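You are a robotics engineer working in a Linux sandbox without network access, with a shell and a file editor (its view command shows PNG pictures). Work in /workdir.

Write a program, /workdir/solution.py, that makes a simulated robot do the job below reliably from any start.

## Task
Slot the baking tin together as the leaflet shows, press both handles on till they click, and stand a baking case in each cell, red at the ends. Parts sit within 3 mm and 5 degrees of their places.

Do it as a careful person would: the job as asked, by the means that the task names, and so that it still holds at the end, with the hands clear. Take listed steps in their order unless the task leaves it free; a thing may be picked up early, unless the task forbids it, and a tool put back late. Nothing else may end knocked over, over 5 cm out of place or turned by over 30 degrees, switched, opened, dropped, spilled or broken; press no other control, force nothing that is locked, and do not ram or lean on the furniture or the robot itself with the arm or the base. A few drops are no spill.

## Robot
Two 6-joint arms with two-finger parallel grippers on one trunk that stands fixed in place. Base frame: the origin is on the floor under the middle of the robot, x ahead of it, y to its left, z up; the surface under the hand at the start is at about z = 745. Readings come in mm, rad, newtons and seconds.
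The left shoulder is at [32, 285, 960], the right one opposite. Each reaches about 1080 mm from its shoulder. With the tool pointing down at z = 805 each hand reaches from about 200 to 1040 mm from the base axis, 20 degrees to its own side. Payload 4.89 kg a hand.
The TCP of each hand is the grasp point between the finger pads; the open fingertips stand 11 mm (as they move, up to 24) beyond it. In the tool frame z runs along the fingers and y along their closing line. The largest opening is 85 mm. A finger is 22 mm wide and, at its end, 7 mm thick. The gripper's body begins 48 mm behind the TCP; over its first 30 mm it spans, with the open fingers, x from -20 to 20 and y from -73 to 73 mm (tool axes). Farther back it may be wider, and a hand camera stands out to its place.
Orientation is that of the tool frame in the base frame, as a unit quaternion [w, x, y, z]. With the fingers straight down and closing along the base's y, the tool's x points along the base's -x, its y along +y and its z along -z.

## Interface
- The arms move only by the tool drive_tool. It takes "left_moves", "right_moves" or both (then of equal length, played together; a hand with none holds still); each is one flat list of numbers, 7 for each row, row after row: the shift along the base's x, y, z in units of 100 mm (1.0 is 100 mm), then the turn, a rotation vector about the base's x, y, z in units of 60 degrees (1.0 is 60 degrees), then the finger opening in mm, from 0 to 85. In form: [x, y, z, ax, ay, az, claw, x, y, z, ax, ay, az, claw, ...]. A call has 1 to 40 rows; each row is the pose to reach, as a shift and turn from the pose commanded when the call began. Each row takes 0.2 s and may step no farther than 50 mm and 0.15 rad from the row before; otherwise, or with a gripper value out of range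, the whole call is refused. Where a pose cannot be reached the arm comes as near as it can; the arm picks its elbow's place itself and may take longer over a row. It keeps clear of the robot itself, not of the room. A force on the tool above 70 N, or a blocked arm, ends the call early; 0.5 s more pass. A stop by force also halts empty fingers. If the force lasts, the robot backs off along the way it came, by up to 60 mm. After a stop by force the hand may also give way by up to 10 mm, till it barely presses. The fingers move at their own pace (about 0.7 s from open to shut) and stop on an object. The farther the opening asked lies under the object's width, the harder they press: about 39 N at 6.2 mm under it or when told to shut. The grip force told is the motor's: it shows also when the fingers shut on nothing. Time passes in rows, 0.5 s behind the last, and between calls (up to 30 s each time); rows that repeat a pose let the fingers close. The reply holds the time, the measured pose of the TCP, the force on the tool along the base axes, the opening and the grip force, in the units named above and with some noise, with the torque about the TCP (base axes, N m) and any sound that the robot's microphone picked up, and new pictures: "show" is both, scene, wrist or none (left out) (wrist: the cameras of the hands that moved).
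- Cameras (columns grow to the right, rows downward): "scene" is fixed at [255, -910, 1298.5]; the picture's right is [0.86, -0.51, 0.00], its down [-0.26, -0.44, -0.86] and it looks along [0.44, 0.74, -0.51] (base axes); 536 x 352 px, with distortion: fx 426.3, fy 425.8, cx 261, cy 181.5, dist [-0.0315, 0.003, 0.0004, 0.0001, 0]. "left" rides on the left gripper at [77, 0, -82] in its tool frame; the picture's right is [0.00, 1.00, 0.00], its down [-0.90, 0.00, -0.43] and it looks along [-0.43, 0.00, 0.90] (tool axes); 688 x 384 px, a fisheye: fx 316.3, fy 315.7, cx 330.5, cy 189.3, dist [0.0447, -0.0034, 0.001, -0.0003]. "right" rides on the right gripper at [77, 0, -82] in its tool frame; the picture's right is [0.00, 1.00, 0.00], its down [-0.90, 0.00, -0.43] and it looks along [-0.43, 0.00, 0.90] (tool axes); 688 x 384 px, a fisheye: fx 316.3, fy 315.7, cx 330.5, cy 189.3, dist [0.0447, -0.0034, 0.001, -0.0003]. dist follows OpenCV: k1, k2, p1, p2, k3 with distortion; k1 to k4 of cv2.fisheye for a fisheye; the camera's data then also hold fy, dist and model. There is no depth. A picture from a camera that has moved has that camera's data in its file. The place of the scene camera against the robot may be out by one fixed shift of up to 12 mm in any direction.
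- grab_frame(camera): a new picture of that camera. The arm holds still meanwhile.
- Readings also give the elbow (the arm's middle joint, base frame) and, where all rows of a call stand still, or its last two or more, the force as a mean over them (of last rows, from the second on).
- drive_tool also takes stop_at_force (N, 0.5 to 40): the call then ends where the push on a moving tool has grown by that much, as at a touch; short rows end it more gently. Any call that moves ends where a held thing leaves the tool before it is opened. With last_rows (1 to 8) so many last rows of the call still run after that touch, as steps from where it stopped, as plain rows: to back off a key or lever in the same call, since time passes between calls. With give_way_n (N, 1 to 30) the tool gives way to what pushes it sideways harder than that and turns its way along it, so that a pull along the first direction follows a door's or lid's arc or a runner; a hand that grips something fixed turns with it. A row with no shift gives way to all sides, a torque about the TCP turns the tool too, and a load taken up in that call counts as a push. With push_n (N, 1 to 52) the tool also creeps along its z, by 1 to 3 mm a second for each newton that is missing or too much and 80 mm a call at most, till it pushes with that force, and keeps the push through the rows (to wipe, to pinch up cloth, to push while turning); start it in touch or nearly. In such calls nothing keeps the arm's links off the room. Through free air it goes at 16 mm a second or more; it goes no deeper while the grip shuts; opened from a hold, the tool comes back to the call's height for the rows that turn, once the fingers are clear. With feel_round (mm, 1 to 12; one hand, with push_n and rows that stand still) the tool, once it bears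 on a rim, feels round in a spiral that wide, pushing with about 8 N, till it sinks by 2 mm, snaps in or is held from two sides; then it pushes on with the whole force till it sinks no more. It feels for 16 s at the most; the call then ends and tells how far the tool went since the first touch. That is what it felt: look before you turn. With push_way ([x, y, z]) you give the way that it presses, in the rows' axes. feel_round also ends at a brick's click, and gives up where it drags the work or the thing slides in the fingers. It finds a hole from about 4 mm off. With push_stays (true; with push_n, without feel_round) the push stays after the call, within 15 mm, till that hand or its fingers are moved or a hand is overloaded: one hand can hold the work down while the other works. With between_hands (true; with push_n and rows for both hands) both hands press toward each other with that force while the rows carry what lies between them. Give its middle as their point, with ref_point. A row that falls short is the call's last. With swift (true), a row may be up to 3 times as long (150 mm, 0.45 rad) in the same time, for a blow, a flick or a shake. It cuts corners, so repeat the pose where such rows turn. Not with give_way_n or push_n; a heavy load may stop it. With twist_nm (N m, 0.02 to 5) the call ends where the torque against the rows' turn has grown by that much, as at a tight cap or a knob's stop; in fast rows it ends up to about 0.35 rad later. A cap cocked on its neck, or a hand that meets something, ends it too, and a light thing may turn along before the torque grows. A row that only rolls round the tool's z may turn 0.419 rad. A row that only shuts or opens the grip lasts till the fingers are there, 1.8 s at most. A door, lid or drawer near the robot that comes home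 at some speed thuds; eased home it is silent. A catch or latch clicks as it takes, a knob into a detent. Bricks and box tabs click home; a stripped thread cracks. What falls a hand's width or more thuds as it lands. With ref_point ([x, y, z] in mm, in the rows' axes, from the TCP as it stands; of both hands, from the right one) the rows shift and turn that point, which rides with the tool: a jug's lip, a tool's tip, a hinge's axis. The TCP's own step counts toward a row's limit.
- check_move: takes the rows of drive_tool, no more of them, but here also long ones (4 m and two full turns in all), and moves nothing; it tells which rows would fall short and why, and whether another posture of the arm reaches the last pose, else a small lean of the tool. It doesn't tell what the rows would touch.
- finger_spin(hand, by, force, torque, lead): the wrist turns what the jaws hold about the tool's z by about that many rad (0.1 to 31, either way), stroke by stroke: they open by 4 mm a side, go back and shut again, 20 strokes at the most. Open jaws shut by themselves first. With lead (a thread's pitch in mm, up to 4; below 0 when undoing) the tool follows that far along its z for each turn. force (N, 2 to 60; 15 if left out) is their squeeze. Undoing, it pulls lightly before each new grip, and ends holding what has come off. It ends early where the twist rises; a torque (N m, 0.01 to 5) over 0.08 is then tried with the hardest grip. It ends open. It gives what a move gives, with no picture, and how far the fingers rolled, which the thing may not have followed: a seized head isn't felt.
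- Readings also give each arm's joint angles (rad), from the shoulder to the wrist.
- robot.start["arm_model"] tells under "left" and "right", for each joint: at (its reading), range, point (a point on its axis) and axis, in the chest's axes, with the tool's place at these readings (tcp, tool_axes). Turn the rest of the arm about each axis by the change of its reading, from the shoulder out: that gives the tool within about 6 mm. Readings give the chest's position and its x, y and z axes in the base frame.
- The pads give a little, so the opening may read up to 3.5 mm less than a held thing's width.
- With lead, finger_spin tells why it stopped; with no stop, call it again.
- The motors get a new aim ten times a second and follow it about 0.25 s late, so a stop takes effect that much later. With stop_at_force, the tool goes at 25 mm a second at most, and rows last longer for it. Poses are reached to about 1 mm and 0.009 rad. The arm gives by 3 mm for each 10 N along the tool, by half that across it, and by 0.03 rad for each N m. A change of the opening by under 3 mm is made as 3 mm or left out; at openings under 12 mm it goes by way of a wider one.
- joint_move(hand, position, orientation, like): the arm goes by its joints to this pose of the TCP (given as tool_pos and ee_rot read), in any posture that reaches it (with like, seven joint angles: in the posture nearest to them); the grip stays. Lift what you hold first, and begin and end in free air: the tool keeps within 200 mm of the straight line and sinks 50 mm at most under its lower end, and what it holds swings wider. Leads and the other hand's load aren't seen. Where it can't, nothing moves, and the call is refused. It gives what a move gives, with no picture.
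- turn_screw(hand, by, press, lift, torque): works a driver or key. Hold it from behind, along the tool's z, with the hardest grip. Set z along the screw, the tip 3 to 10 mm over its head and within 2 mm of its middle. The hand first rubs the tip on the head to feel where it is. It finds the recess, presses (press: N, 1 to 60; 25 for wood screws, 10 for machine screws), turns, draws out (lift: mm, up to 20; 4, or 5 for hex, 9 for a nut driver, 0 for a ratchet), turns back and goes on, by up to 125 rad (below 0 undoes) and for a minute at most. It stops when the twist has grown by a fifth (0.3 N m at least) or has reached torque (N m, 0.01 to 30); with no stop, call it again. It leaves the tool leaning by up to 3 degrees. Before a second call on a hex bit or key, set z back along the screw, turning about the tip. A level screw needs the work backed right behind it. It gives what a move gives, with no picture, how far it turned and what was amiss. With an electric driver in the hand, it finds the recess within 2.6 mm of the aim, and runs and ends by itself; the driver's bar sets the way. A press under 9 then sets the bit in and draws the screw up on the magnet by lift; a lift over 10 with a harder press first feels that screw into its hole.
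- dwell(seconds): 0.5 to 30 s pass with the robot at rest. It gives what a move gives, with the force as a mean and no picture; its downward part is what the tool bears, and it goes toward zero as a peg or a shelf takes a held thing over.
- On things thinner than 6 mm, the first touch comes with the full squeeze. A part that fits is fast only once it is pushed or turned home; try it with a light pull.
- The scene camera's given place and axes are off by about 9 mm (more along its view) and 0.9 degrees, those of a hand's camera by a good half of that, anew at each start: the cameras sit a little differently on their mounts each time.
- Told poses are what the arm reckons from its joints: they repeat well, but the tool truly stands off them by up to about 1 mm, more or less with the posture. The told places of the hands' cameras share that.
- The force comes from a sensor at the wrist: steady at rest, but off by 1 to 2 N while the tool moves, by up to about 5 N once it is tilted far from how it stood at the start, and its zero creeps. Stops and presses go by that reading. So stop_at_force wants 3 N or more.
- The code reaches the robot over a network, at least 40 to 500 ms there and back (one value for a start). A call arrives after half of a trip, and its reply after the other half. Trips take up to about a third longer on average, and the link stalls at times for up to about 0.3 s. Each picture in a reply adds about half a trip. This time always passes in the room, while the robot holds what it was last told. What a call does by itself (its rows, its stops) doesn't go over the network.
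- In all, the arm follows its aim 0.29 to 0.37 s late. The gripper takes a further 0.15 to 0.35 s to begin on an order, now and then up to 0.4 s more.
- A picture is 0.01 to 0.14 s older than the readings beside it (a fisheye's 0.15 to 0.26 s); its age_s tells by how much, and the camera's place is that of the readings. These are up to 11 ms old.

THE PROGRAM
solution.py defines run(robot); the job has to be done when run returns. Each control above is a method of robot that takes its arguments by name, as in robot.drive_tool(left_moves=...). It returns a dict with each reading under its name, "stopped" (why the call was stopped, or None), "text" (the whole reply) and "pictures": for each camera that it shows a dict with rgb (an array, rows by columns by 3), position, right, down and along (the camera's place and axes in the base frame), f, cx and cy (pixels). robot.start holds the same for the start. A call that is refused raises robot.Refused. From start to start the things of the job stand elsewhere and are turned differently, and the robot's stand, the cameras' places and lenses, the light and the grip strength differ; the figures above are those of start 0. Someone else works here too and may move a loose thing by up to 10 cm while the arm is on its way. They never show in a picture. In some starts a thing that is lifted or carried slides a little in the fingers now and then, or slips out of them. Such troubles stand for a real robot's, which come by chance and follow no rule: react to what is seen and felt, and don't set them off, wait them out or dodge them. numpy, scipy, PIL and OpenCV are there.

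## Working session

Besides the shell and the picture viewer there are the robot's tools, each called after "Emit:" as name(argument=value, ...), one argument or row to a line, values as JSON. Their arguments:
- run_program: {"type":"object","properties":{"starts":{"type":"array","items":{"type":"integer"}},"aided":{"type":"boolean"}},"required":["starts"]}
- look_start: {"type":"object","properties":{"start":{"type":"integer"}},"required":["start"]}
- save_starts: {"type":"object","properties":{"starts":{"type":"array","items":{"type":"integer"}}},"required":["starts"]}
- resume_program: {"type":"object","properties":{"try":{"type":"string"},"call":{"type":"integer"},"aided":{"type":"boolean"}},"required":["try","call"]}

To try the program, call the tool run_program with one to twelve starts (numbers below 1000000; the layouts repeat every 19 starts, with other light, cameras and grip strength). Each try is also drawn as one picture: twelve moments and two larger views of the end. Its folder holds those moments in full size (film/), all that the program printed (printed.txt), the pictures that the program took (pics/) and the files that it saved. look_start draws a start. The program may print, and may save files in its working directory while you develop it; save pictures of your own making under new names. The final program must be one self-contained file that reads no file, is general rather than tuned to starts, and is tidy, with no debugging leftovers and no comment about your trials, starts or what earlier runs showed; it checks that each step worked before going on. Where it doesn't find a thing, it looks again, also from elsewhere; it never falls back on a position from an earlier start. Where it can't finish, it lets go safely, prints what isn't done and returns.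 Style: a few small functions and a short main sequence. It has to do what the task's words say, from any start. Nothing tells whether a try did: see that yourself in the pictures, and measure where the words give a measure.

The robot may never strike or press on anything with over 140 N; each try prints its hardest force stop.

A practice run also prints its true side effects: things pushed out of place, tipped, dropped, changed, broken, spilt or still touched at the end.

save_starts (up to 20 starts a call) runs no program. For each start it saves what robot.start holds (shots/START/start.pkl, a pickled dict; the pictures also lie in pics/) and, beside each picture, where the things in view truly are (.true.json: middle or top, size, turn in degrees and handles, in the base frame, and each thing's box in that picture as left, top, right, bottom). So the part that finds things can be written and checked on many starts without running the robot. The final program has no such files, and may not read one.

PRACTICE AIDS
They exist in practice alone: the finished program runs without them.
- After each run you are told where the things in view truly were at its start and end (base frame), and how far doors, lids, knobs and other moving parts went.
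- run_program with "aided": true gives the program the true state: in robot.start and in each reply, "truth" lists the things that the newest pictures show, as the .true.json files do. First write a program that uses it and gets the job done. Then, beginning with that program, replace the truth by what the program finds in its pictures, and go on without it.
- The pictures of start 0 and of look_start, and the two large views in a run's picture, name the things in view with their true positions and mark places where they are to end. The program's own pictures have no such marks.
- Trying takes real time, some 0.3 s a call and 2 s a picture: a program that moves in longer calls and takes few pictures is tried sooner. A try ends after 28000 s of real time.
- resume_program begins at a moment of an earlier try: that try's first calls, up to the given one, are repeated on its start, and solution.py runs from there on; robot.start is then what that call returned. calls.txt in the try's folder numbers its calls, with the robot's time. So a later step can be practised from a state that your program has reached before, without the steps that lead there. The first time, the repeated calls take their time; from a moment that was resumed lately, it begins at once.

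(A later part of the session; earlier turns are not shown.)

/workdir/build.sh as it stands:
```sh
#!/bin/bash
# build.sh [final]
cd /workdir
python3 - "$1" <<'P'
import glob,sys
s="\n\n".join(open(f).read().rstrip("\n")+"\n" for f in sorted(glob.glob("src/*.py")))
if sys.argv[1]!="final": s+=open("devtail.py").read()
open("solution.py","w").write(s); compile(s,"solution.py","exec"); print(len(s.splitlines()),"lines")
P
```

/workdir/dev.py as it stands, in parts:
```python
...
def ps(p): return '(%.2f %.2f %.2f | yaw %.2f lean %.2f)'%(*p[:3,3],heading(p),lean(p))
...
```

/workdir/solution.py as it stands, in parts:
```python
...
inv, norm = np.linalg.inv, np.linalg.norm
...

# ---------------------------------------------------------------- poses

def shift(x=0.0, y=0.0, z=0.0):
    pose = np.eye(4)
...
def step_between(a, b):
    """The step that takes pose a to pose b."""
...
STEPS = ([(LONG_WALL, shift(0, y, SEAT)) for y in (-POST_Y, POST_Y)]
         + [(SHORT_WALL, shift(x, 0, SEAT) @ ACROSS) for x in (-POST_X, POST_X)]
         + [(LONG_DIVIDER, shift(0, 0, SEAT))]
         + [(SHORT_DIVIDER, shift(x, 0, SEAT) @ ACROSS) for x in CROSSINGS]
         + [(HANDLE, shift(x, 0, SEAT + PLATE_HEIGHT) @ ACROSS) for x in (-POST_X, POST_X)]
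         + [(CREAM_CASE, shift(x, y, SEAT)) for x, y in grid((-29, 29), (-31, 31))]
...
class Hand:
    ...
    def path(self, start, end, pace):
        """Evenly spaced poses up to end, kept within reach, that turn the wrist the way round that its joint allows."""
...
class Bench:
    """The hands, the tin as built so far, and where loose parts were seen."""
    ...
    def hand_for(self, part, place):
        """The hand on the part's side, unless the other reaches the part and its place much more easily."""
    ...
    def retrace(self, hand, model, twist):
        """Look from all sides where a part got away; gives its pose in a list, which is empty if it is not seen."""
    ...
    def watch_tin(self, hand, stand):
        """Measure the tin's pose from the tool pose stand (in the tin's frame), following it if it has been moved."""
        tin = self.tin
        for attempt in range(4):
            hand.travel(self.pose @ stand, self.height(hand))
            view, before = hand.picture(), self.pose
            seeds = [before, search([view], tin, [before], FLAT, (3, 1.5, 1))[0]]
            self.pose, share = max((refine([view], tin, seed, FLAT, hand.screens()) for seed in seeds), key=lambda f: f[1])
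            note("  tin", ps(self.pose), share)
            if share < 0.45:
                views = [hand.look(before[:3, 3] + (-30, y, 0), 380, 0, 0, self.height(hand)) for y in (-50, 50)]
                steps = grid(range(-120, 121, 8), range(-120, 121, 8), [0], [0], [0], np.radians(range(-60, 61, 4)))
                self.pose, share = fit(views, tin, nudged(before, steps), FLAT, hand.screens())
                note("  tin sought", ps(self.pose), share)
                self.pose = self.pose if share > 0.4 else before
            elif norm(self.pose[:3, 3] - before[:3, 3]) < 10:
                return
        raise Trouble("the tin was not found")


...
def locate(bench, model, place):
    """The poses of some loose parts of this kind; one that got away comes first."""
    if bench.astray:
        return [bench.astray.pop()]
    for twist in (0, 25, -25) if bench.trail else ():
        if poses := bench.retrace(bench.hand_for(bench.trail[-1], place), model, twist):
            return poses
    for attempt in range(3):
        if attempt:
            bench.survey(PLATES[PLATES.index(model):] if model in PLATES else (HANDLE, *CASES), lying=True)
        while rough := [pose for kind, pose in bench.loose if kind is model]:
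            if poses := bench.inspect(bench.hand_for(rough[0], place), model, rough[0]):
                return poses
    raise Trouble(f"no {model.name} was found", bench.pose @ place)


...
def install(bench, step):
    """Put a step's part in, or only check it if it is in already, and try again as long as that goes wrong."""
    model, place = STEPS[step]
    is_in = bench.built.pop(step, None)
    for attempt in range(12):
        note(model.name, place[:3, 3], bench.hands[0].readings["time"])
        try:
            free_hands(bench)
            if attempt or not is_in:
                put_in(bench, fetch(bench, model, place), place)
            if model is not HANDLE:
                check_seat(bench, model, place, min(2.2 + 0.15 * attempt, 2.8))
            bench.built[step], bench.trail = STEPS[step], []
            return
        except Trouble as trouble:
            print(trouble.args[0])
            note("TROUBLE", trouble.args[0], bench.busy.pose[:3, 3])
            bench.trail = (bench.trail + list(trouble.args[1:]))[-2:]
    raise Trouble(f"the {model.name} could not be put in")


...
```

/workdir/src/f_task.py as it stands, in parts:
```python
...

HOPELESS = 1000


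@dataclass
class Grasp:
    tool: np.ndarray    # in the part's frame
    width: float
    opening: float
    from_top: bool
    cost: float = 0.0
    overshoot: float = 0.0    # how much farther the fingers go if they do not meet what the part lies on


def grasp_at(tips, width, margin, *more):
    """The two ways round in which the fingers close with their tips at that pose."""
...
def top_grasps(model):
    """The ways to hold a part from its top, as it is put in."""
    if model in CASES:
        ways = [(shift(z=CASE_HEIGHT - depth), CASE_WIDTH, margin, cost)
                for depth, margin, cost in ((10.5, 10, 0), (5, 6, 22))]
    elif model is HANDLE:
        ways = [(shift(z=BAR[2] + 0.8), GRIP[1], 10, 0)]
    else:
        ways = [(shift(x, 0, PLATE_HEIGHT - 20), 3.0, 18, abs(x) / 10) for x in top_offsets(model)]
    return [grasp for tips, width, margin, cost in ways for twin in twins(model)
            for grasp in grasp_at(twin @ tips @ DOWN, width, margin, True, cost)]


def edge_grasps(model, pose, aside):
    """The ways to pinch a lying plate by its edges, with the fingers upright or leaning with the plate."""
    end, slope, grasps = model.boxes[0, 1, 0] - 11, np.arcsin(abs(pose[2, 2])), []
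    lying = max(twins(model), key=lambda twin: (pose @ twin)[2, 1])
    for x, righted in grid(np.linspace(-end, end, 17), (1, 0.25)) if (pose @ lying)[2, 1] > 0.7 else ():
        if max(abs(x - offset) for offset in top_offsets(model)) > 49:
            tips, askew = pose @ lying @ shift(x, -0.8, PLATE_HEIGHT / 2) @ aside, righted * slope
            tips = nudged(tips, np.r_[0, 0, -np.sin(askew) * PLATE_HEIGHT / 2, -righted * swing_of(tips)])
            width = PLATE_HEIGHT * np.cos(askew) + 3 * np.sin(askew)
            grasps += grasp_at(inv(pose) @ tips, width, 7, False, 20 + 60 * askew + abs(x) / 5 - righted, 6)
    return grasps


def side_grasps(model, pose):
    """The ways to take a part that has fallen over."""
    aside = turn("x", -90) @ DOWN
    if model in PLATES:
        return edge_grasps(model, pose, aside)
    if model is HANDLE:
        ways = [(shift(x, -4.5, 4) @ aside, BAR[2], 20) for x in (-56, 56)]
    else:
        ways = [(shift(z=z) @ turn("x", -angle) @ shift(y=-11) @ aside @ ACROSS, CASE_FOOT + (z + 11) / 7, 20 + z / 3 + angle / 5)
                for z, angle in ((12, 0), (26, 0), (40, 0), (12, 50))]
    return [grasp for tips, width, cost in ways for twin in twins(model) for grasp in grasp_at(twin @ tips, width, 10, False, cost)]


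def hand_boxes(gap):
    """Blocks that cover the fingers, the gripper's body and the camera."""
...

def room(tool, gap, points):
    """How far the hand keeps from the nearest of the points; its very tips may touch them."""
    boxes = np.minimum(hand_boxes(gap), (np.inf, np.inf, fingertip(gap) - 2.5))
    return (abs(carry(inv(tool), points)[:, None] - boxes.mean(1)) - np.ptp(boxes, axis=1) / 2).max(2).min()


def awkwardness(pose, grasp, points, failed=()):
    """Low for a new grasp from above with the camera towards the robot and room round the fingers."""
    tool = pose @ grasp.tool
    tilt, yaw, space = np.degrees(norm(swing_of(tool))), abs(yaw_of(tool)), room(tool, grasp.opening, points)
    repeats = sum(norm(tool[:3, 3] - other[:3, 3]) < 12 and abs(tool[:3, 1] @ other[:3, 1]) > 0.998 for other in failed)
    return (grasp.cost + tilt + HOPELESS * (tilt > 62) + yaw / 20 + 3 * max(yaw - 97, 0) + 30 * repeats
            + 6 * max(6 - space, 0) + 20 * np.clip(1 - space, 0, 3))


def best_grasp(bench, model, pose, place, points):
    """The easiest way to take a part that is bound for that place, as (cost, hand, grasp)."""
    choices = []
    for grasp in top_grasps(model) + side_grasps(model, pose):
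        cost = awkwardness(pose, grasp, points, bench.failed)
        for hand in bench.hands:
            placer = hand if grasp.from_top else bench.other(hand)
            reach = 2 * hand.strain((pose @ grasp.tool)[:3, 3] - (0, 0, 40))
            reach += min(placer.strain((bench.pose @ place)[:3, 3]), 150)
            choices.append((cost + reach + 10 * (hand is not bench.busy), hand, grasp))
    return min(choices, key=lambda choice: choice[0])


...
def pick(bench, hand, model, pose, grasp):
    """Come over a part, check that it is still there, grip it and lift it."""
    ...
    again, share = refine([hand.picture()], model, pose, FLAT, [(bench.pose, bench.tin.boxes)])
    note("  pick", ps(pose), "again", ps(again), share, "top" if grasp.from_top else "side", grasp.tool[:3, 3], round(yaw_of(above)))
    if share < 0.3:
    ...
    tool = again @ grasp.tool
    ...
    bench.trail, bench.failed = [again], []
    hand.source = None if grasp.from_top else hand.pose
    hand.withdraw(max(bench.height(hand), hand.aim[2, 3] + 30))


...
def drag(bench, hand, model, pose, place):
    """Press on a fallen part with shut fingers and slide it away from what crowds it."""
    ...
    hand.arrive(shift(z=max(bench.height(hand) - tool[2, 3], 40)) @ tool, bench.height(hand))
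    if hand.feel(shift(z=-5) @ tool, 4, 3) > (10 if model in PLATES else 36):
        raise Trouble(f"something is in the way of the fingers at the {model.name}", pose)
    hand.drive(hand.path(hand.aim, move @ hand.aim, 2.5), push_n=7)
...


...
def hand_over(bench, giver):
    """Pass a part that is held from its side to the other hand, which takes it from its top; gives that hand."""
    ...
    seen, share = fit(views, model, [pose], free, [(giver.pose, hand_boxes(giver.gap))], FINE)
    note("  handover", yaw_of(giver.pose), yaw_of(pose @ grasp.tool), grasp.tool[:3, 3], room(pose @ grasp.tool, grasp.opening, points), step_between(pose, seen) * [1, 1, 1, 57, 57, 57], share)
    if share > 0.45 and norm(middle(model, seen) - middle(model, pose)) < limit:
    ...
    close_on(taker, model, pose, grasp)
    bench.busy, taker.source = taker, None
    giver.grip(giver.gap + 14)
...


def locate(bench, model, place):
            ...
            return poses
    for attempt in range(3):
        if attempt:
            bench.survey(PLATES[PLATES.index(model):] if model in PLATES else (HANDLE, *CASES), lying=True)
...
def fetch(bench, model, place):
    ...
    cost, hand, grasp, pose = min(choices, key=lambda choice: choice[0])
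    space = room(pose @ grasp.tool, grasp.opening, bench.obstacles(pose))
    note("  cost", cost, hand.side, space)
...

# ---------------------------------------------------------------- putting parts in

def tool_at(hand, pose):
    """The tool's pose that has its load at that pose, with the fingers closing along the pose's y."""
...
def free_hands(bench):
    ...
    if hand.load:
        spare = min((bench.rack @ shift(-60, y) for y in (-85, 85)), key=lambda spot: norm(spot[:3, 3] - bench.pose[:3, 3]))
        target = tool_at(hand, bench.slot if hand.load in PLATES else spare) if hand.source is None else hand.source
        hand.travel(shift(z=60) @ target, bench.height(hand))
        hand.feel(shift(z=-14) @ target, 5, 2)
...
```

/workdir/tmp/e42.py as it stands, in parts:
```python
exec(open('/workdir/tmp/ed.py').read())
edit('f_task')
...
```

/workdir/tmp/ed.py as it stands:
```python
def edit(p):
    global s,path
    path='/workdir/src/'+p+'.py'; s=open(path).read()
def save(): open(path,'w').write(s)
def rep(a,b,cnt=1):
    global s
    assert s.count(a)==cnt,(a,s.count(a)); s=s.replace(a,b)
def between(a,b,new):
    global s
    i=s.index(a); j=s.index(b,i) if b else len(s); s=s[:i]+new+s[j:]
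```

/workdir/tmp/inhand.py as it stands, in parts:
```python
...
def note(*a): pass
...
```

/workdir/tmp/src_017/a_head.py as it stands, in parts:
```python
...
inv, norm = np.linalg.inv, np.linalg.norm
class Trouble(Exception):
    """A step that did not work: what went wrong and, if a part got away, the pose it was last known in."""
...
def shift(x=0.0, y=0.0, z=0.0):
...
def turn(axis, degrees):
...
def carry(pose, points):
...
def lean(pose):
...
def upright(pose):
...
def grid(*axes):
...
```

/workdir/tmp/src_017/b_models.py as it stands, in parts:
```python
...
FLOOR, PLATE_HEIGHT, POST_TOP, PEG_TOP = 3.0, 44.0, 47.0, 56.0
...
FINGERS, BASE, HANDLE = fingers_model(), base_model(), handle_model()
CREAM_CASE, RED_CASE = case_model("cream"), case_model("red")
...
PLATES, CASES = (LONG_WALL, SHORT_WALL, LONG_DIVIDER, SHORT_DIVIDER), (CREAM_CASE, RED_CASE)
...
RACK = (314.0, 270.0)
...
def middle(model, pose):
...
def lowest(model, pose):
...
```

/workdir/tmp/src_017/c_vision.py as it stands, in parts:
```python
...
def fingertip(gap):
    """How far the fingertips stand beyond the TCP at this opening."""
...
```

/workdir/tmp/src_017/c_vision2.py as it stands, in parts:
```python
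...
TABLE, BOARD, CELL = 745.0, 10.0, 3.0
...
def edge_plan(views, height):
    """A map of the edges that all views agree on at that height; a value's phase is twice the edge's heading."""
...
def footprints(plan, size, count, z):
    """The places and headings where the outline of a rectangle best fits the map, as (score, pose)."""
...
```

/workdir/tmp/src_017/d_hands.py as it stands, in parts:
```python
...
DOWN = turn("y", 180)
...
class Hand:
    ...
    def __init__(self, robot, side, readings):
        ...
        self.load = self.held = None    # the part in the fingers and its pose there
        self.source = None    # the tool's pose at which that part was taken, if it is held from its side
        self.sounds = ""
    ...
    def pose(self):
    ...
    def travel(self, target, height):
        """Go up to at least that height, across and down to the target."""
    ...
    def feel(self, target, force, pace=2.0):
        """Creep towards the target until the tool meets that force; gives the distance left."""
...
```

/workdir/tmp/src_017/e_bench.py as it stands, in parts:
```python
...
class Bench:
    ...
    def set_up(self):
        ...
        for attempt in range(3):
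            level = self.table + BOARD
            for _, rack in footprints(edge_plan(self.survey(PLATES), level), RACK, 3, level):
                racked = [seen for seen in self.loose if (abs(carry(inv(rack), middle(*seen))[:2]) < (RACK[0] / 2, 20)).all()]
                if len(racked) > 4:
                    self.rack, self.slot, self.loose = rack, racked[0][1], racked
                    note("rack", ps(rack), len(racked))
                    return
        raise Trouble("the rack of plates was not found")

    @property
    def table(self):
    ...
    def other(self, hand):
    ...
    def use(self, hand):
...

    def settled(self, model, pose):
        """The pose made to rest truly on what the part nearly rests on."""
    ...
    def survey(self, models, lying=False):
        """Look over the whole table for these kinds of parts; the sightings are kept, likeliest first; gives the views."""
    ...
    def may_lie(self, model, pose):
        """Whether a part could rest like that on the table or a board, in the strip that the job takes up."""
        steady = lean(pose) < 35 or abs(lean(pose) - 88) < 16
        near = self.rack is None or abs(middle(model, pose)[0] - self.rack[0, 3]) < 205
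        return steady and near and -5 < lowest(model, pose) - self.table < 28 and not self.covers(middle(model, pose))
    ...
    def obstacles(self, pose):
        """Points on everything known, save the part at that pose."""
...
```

View /workdir/runs/017_start0/film.png

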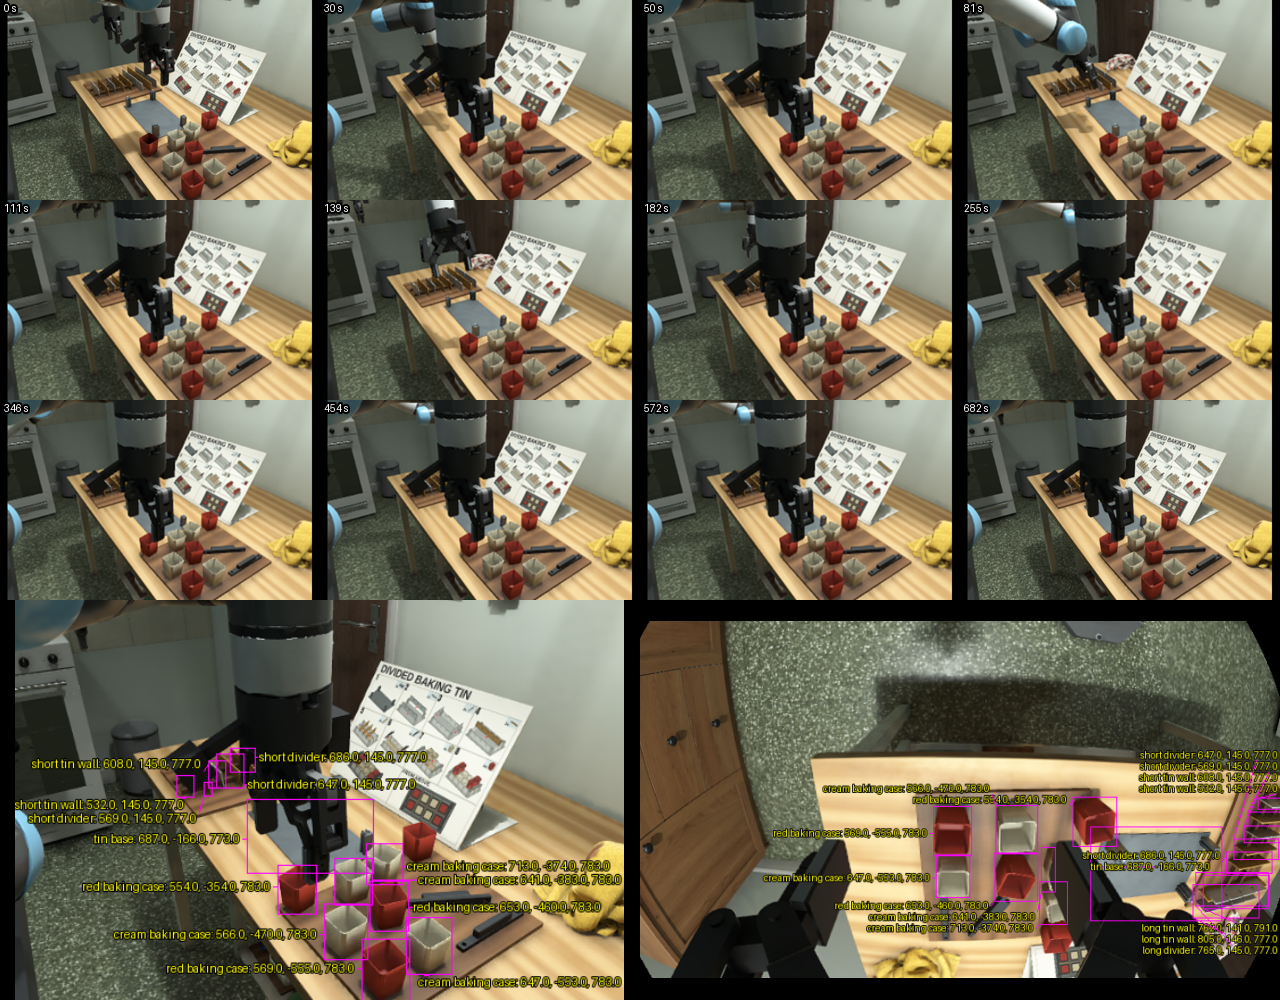

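```bash
cd /workdir; for s in 8 14; do echo == $s; grep -n "missed the handle" -B9 -A14 runs/017_start$s/notes.txt | cut -c1-170; done; echo; grep -h "let go" runs/017_start{9,12,16,18,8,14}/notes.txt | awk '$4>40{print $4,$5}' | sort | uniq -c | sort -rn | head -20; cat tmp/cases.py; for s in 9 12 16 18 8 14; do python3 tmp/cases.py 017_start$s; done
```

```text
== 8
108-279   tin (616.2 1.1 744.9 y-90.9 l0.0) 0.86
109-281   pressed [0.48 0.14 1.3 ] [-0.3, 0.1, 1.0] 
110-282   pressed [ 0.08 -0.06  0.  ] [-0.2, 0.8, 1.3] snap
111-283   let go 25.9 0.2
112-284 handle [120.   0.  48.] 722.4
113-288   close handle (670.6 -400.0 755.8 y-179.8 l0.7) 0.73
114-288   cost 0.7 right 24.94
115-290   pick (670.6 -400.0 754.9 y-179.8 l0.0) again (670.4 -400.1 754.9 y-179.8 l0.0) 0.68 top [ 0.   -0.   32.63] 0
116-294   grip 0.27 0.0 27.7 [-0.5, 1.0, -0.1]
117:295 TROUBLE the fingers missed the handle [ 670.3 -399.8  787.5]
118-295 handle [120.   0.  48.] 746.6
119-304   trail (662.0 -427.7 747.4 y-179.9 l0.0) 0.1
120-304   fallen (677.3 -344.8 755.0 y165.4 l0.4) [ 677.26 -344.8   759.05] 0.75 0.9 55.68
121-304   fallen (682.0 -338.7 756.9 y165.4 l11.3) [ 681.8  -339.49  760.81] 0.17 0.74 61.63
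122-304   fallen (648.0 -427.2 745.3 y-0.4 l89.9) [ 647.99 -431.17  745.32] 0.3 0.0 38.35
123-304   fallen (665.8 -348.1 757.7 y-15.8 l33.1) [ 666.39 -345.99  761.05] 0.05 0.76 54.2
124-304   cost 1.12 right 24.4
125-306   pick (677.3 -344.8 754.9 y165.4 l0.0) again (677.6 -345.2 754.9 y165.4 l0.0) 0.69 top [ 0.   -0.   32.63] -15
126-310   grip 0.3 11.9 36.0 [-0.8, 0.6, 0.6]
127-313   tin (615.8 1.2 744.9 y-90.9 l0.0) 0.86
128-315   pressed [ 0.29 -0.01  1.2 ] [-0.6, 0.6, 1.1] 
129-316   pressed [-0.21  0.09  0.2 ] [-0.9, 0.6, 1.2] snap
130-317   let go 25.9 0.0
131-318 cream baking case [-29. -31.   4.] 831.7
== 14
110-283   tin (685.2 -115.2 745.1 y161.1 l0.0) 0.83
111-285   pressed [0.8  0.24 1.5 ] [-0.6, 1.1, 1.4] 
112-286   pressed [ 0.2  -0.06  0.1 ] [-0.5, 0.9, 1.7] snap
113-287   let go 26.1 0.1
114-288 handle [120.   0.  48.] 869.1
115-292   close handle (801.3 -496.5 762.1 y175.1 l90.0) 0.78
116-292   cost 20.25 right 18.12
117-294   pick (801.3 -496.5 762.1 y175.1 l90.0) again (800.7 -496.3 762.1 y175.2 l90.0) 0.68 side [-56.    19.38   4.  ] -5
118-298   grip 0.36 0.0 28.7 [0.1, 0.7, 0.5]
119:299 TROUBLE the fingers missed the handle [ 856.9 -496.9  781.3]
120-299 handle [120.   0.  48.] 897.6
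121-308   trail (788.0 -494.5 748.5 y-161.9 l90.0) 0.02
122-308   fallen (764.1 -420.0 762.9 y174.2 l91.0) [ 764.52 -416.06  762.79] 0.8 0.9 84.51
123-308   fallen (761.3 -417.1 764.9 y174.3 l93.1) [ 761.73 -413.09  764.66] 0.2 0.93 88.41
124-308   fallen (975.7 -514.4 748.0 y6.2 l151.3) [ 975.02 -516.23  744.52] 0.41 0.0 175.62
125-308   fallen (864.9 -468.8 750.0 y-90.1 l105.7) [ 861.04 -468.75  748.88] 0.44 0.0 64.44
126-308   cost 21.25 right 8.08
127-310   pick (764.1 -420.0 762.9 y174.2 l91.0) again (764.4 -420.0 762.9 y173.8 l91.0) 0.75 side [56.   19.38  4.  ] -6
128-314   grip 0.28 8.1 39.9 [-0.4, 1.0, 0.7]
129-321   handover -24.98 -25.13 [-0.    0.   32.63] 15.83 [-1.48 -0.96 -0.46 -2.72  1.37 -0.47] 0.61
130-324   grip 0.64 12.3 40.0 [0.3, 3.2, 1.5]
131-329   tin (685.0 -115.2 745.1 y161.3 l0.0) 0.72
132-331   pressed [0.62 0.41 5.42] [0.0, 1.0, -0.1] 
133-332   pressed [ 0.02  0.81 -1.18] [1.7, 3.3, 0.4] snap

      7 48.0 0.0
      5 48.9 0.1
      4 48.0 0.1
      3 47.9 0.1
      2 49.3 0.1
      2 49.2 0.1
      2 49.0 0.0
      2 48.9 0.0
      2 48.7 0.1
      2 48.6 0.0
      2 48.4 0.1
      2 48.4 0.0
      2 47.9 0.0
      1 49.3 0.0
      1 49.1 0.1
      1 49.0 0.1
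      1 48.9 0.2
      1 48.8 0.1
      1 48.7 0.0
      1 48.6 0.2
exec(open('/workdir/dev.py').read())
import re
run=sys.argv[1]
L=readlog(run)
notes=[l for l in open(f'runs/{run}/notes.txt')]
hs=[float(re.search(r'y(-?[\d.]+) l',l).group(1)) for l in notes if ' tin (' in l]
h=np.median(hs)
last={}
for i,(n,kw,r) in enumerate(L):
    t=r.get('truth')
    if not t or not r.get('pictures'): continue
    base=[x for x in t if x['name']=='tin base']
    if base: B=shift(*base[0]['centre'][:2],745)@turn('z',h)
    for x in t:
        if 'case' in x['name'] and 'B' in globals():
            p=carry(inv(B),x['centre'])
            if abs(p[0])<110 and abs(p[1])<55 and p[2]<34:
                key=(int(round((p[0]-29)/58)*58+29),31*int(np.sign(p[1])))
                v=(tuple(x['centre']),x.get('turn_deg',x.get('turn')))
                if last.get(key)!=v: print(i,key,np.round(p[:2]-key,1),v,B[:2,3]); last[key]=v
341 (-29, -31) [ 1.2 -0.1] ((596.0, -33.0, 777.0), None) [566.  -4.]
362 (-29, 31) [ 0.7 -0.1] ((534.0, -31.0, 777.0), None) [566.  -4.]
383 (29, -31) [ 0.3 -0.8] ((599.0, 24.0, 777.0), None) [566.  -4.]
404 (29, 31) [-1.2  0.1] ((536.0, 25.0, 777.0), None) [566.  -4.]
425 (-87, -31) [0.2 0.5] ((593.0, -92.0, 777.0), None) [566.  -4.]
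446 (-87, 31) [1.6 1.6] ((530.0, -88.0, 777.0), None) [566.  -4.]
446 (-87, -31) [ 0.2 -0.5] ((594.0, -92.0, 777.0), None) [566.  -4.]
488 (87, 31) [0.8 0.5] ((538.0, 85.0, 777.0), None) [566.  -4.]
321 (-29, -31) [-1.3 -0.1] ((601.0, 74.0, 777.0), None) [635.  47.]
342 (-29, 31) [0.1 1.1] ((664.0, 79.0, 777.0), None) [635.  47.]
363 (29, -31) [ 0.  -0.1] ((607.0, 15.0, 777.0), None) [635.  47.]
384 (29, 31) [-0.6  1.3] ((670.0, 22.0, 777.0), None) [635.  47.]
384 (29, -31) [-0.1 -1.1] ((606.0, 15.0, 777.0), None) [635.  47.]
405 (-87, -31) [ 0.4 -0.4] ((595.0, 130.0, 777.0), None) [635.  47.]
426 (-87, -31) [ 0.3 -1.4] ((594.0, 130.0, 777.0), None) [635.  47.]
426 (-87, 31) [0.8 0.9] ((658.0, 136.0, 777.0), None) [635.  47.]
447 (87, -31) [-0.7  0.1] ((613.0, -42.0, 777.0), None) [635.  47.]
335 (-29, -31) [ 0.6 -1.3] ((579.0, -49.0, 777.0), None) [601. -12.]
356 (-29, 31) [0.4 0.8] ((567.0, 14.0, 777.0), None) [601. -12.]
377 (29, -31) [ 0.8 -0. ] ((636.0, -37.0, 777.0), None) [601. -12.]
398 (29, 31) [0.2 0.2] ((624.0, 24.0, 777.0), None) [601. -12.]
398 (29, -31) [ 1.6 -1.2] ((637.0, -38.0, 777.0), None) [601. -12.]
419 (-87, -31) [ 0.5 -1.6] ((522.0, -60.0, 777.0), None) [601. -12.]
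440 (-87, 31) [1.3 0.3] ((511.0, 3.0, 777.0), None) [601. -12.]
461 (87, -31) [ 1.7 -0.9] ((694.0, -27.0, 777.0), None) [601. -12.]
482 (87, -31) [ 1.5 -1.8] ((694.0, -28.0, 777.0), None) [601. -12.]
321 (-29, -31) [-0.6 -1. ] ((633.0, -78.0, 777.0), None) [ 596. -101.]
342 (-29, 31) [-0.4  0.3] ((616.0, -139.0, 777.0), None) [ 596. -101.]
363 (29, -31) [ 0.4 -0.3] ((576.0, -63.0, 777.0), None) [ 596. -101.]
384 (29, 31) [-0.4  0.7] ((560.0, -124.0, 777.0), None) [ 596. -101.]
405 (-87, -31) [ 0.2 -0.2] ((688.0, -94.0, 777.0), None) [ 596. -101.]
426 (-87, 31) [0.4 1.1] ((671.0, -155.0, 777.0), None) [ 596. -101.]
447 (87, -31) [-0.4 -1.1] ((521.0, -47.0, 777.0), None) [ 596. -101.]
337 (-29, -31) [-0.5 -0.5] ((585.0, 31.0, 777.0), None) [616.   1.]
358 (-29, 31) [-0.5  1.5] ((649.0, 30.0, 777.0), None) [616.   1.]
379 (29, -31) [-0.5 -0.6] ((584.0, -27.0, 777.0), None) [616.   1.]
400 (29, 31) [-0.5  1.5] ((648.0, -28.0, 777.0), None) [616.   1.]
421 (-87, -31) [0.5 0.6] ((587.0, 88.0, 777.0), None) [616.   1.]
442 (-87, 31) [-0.5  1.6] ((650.0, 88.0, 777.0), None) [616.   1.]
442 (-87, -31) [ 0.5 -0.4] ((586.0, 88.0, 777.0), None) [616.   1.]
475 (87, -31) [0.5 0.4] ((584.0, -86.0, 777.0), None) [616.   1.]
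498 (87, -31) [ 0.5 -0.6] ((583.0, -86.0, 777.0), None) [616.   1.]
355 (-29, -31) [0.4 0.1] ((722.0, -95.0, 777.0), None) [ 685. -115.]
376 (-29, 31) [0.  1.4] ((702.0, -155.0, 777.0), None) [ 685. -115.]
376 (-29, -31) [-0.2 -1.1] ((723.0, -94.0, 777.0), None) [ 685. -115.]
397 (29, -31) [-0.3 -0.4] ((668.0, -76.0, 777.0), None) [ 685. -115.]
418 (29, -31) [-0.  -1.4] ((668.0, -75.0, 777.0), None) [ 685. -115.]
418 (29, 31) [-0.7  0.8] ((648.0, -136.0, 777.0), None) [ 685. -115.]
460 (-87, 31) [-0.2  1.6] ((757.0, -174.0, 777.0), None) [ 685. -115.]
481 (87, -31) [-0.5  0.2] ((613.0, -58.0, 777.0), None) [ 685. -115.]
502 (87, -31) [-1.1 -1. ] ((614.0, -57.0, 777.0), None) [ 685. -115.]
502 (87, 31) [-0.6  0.5] ((593.0, -117.0, 777.0), None) [ 685. -115.]
```

```bash
cd /workdir; cat > tmp/e43.py <<'E'
exec(open('/workdir/tmp/ed.py').read())
edit('e_bench')
between("        for attempt in range(3):\n            level","        raise Trouble(\"the rack",'''        level = self.table + BOARD
        for attempt in range(3):
            self.rack = None
            for _, self.rack in footprints(edge_plan(self.survey(PLATES), level), RACK, 3, level):
                racked = [seen for seen in self.loose if self.racked(*seen)]
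                if len(racked) > 4:
                    self.slot, self.loose = racked[0][1], racked
                    note("rack", ps(self.rack), len(racked))
                    return
''')
rep('''    def settled(''','''    def racked(self, model, pose):
        """Whether this is a plate that stands in a slot of the rack."""
        return model in PLATES and lean(pose) < 6 and (abs(carry(inv(self.rack), pose[:3, 3])) < (RACK[0] / 2, 35, 7)).all()

    def spare(self):
        """A spot on the rack's bare board, and which way from there the tin lies."""
        side = np.sign(self.pose[1, 3] - self.rack[1, 3])
        return self.rack @ shift(-80, 88 * side), side

    def settled(''')
rep('''on the table or a board, in the strip that the job takes up."""''','''on the table or a board; pale ones are not sought back at the leaflet."""''')
rep("near = self.rack is None or abs(middle(model, pose)[0] - self.rack[0, 3]) < 205","near = self.rack is None or abs(middle(model, pose)[0] - self.rack[0, 3]) < (330 if model in (RED_CASE, HANDLE) else 205)")
save()
edit('d_hands')
rep("self.source = None    # the tool's pose at which that part was taken, if it is held from its side","self.refuge = None    # the tool's pose for putting that part down, if it is not held from its top")
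save()
edit('f_task')
rep("    from_top: bool\n",'    way: str    # "top": as it is put in; "side": to be handed over; "rim": to be laid flat\n')
rep("grasp_at(twin @ tips @ DOWN, width, margin, True, cost)",'grasp_at(twin @ tips @ DOWN, width, margin, "top", cost)')
rep("width, 7, False, 20","width, 7, \"side\", 20")
rep("grasp_at(twin @ tips, width, 10, False, cost)",'grasp_at(twin @ tips, width, 10, "side", cost)')
rep('''def side_grasps(model, pose):
    """The ways to take a part that has fallen over."""
    aside = turn("x", -90) @ DOWN
    if model in PLATES:
        return edge_grasps(model, pose, aside)
''','''def rim_grasps(model, pose):
    """The ways to pull a leaning plate out by whichever of its long edges is uppermost."""
    end, upper = model.boxes[0, 1, 0] - 9, np.eye(4) if pose[2, 2] > 0 else FLIP
    return [grasp for x, depth in grid(np.linspace(-end, end, 9), (10, 18))
            for grasp in grasp_at(upper @ shift(x, 0, PLATE_HEIGHT - depth) @ DOWN, 3.0, 11, "rim", 60 - depth + abs(x) / 10)]


def side_grasps(model, pose):
    """The ways to take a part that has fallen over."""
    aside = turn("x", -90) @ DOWN
    if model in PLATES:
        return edge_grasps(model, pose, aside) + rim_grasps(model, pose)
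''')
rep("HOPELESS = 1000\n",'HOPELESS = 1000\nFLIP = shift(z=PLATE_HEIGHT) @ turn("x", 180)    # stands a plate on its head\n')
between("def room(","def awkwardness(",'''def room(pose, grasp, points):
    """How far the hand keeps from the nearest of the points, open or shut; its very tips may touch them."""
    boxes = np.concatenate([np.minimum(hand_boxes(gap), (np.inf, np.inf, fingertip(gap) - 2.5))
                            for gap in (grasp.opening, grasp.width)])
    local = carry(inv(pose @ grasp.tool), points)
    local = local[((local > boxes.min((0, 1)) - 30) & (local < boxes.max((0, 1)) + 30)).all(1)]
    return (abs(local[:, None] - boxes.mean(1)) - np.ptp(boxes, axis=1) / 2).max(2).min(initial=30)


''')
rep("room(tool, grasp.opening, points)","room(pose, grasp, points)")
rep("room(pose @ grasp.tool, grasp.opening, points)","room(pose, grasp, points)")
rep("    for grasp in top_grasps(model) + side_grasps(model, pose):\n        cost =","    for grasp in top_grasps(model) + ([] if bench.racked(model, pose) else side_grasps(model, pose)):\n        cost =")
rep("placer = hand if grasp.from_top else bench.other(hand)",'placer = bench.other(hand) if grasp.way == "side" else hand')
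rep('"top" if grasp.from_top else "side", ','grasp.way, ')
rep("    hand.source = None if grasp.from_top else hand.pose\n",'    hand.refuge = None if grasp.way == "top" else hand.pose\n')
rep('''    if hand.feel(shift(z=-5) @ tool, 4, 3) > (10 if model in PLATES else 36):
''','''    if hand.feel(shift(z=-5) @ tool, 4, 3) > middle(model, pose)[2] - lowest(model, pose) + 11:
''')
rep("bench.busy, taker.source = taker, None","bench.busy, taker.refuge = taker, None")
between("    space = room(pose @ grasp.tool","# ---------------------------------------------------------------- putting",'''    space = room(pose, grasp, bench.obstacles(pose))
    note("  cost", cost, hand.side, space)
    stuck = cost > HOPELESS or space < -1.5 or len(bench.failed) + (space < 0.7) > 1
    if bench.racked(model, pose):
        bench.slot = bench.settled(model, upright(pose))
    elif stuck and (model in PLATES or lean(pose) > 45):
        drag(bench, bench.use(hand), model, pose, place)
    bench.loose = [seen for seen in bench.loose if seen[1] is not pose]
    pick(bench, bench.use(hand), model, pose, grasp)
    if grasp.way == "rim":
        spot, side = bench.spare()
        hand.refuge = tool_at(hand, spot @ turn("x", -25 * side) @ (FLIP if hand.held[2, 2] > 0 else np.eye(4)))
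        raise Trouble(f"the {model.name} has to be laid flat first")
    return hand if grasp.way == "top" else hand_over(bench, hand)


''')
between("        spare = min(","        hand.travel(shift(z=60) @ target",'''        target = hand.refuge
        if target is None:
            target = tool_at(hand, bench.slot if hand.load in PLATES else bench.spare()[0])
''')
save()
E
python3 tmp/e43.py; ./build.sh; grep -n "source\|from_top" src/*.py; sed -n 1,40p tmp/inhand.py
```

```text
1409 lines
exec(open('/workdir/dev.py').read())
exec(open('/workdir/src/d_hands.py').read()); exec(open('/workdir/src/e_bench.py').read())
import re
def note(*a): pass
class Replay:
    class Refused(Exception): pass
    def __init__(s,L): s.L=L; s.i=0; s.start=L[0][2]
    def nxt(s,**kw): s.i+=1; return s.L[s.i][2]
    drive_tool=grab_frame=nxt
import os
for run in sys.argv[1:]:
    if not os.path.exists(f'runs/{run}/cal.pkl'):
        L=readlog(run); b=Bench(Replay(L)); b.set_up()
        pickle.dump({h.side:(h.camera,h.white) for h in b.hands}|{'pose':b.pose},open(f'runs/{run}/cal.pkl','wb')); print(run,ps(b.pose))
```

```bash
cd /workdir; cat > tmp/e44.py <<'E'
exec(open('/workdir/tmp/ed.py').read())
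edit('a_head')
rep('''

# ---------------------------------------------------------------- poses''','''

class Hopeless(Exception):
    """Trouble that trying again will not mend."""


# ---------------------------------------------------------------- poses''')
save()
edit('f_task')
rep("HOPELESS","UNUSABLE",3)
rep("    for attempt in range(3):\n        if attempt:\n            bench.survey(","    for attempt in range(4):\n        if attempt:\n            bench.survey(")
rep('''    raise Trouble(f"no {model.name} was found", bench.pose @ place)
''','''    bench.trail = [bench.pose @ place]
    if poses := bench.retrace(bench.hand_for(bench.trail[-1], place), model, 0):
        return poses
    raise Hopeless(f"no {model.name} was found")
''')
rep('raise Trouble(f"the {model.name} could not be put in")','raise Hopeless(f"the {model.name} could not be put in")')
rep("    except Trouble as trouble:\n        print(trouble.args[0])\n    for attempt","    except (Trouble, Hopeless) as trouble:\n        print(trouble.args[0])\n    for attempt")
save()
E
python3 tmp/e44.py; ./build.sh; cat > tmp/hook_force2.py <<'E'

# ---- DEV: practise recovery by opening the fingers somewhere along a carry (plates only, on some layouts)
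_watch = Bench.watch_tin
_DROP = {}
def _watch_tin(self, hand, stand):
    if not _DROP:
        _DROP['rng'] = np.random.default_rng(int(abs(hand.robot.start['right_tool_pos'][0] * 10 + hand.robot.start['pictures']['left']['f'] * 1000)) + SALT)
        plain = any(norm(self.rack[:2, 3] - c) < 8 for c in PLAIN)
        _DROP['steps'] = set() if plain else set(range(8))
        if not plain: del STEPS[8:]
        note('FORCED STEPS', sorted(_DROP['steps']))
    step = len(self.built)
    if step in _DROP['steps']:
        _DROP['steps'].discard(step)
        rows = hand.path(hand.aim, self.pose @ stand, 30)
        cut = int((0.04 + 1.1 * _DROP['rng'].random() ** 1.7) * len(rows))
        rows = (rows + rows[-1:] * 12)[:cut + 3]
        vals = [float(v) for i, p in enumerate(rows) for v in (*(step_between(hand.aim, p) / np.repeat((100, np.pi / 3), 3)), hand.claw if i < cut else hand.gap + 8)]
        hand.readings.update(hand.robot.drive_tool(**{hand.side + '_moves': vals[:280]}))
        hand.aim, hand.load = hand.pose, None
        raise Trouble('FORCED drop', hand.pose @ hand.held)
    _watch(self, hand, stand)
Bench.watch_tin = _watch_tin
_install = install
def install(bench, step):
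    if step < len(STEPS): _install(bench, step)
E
cat tmp/hook_force2.py >> solution.py; echo "SALT = 1; PLAIN = [(684, 145), (584, 195), (535, 286), (586, 295)]" >> solution.py; python3 -c "compile(open('/workdir/solution.py').read(),'s','exec')"; rm -rf tmp/src_018; cp -r src tmp/src_018
```

```text
1416 lines
```

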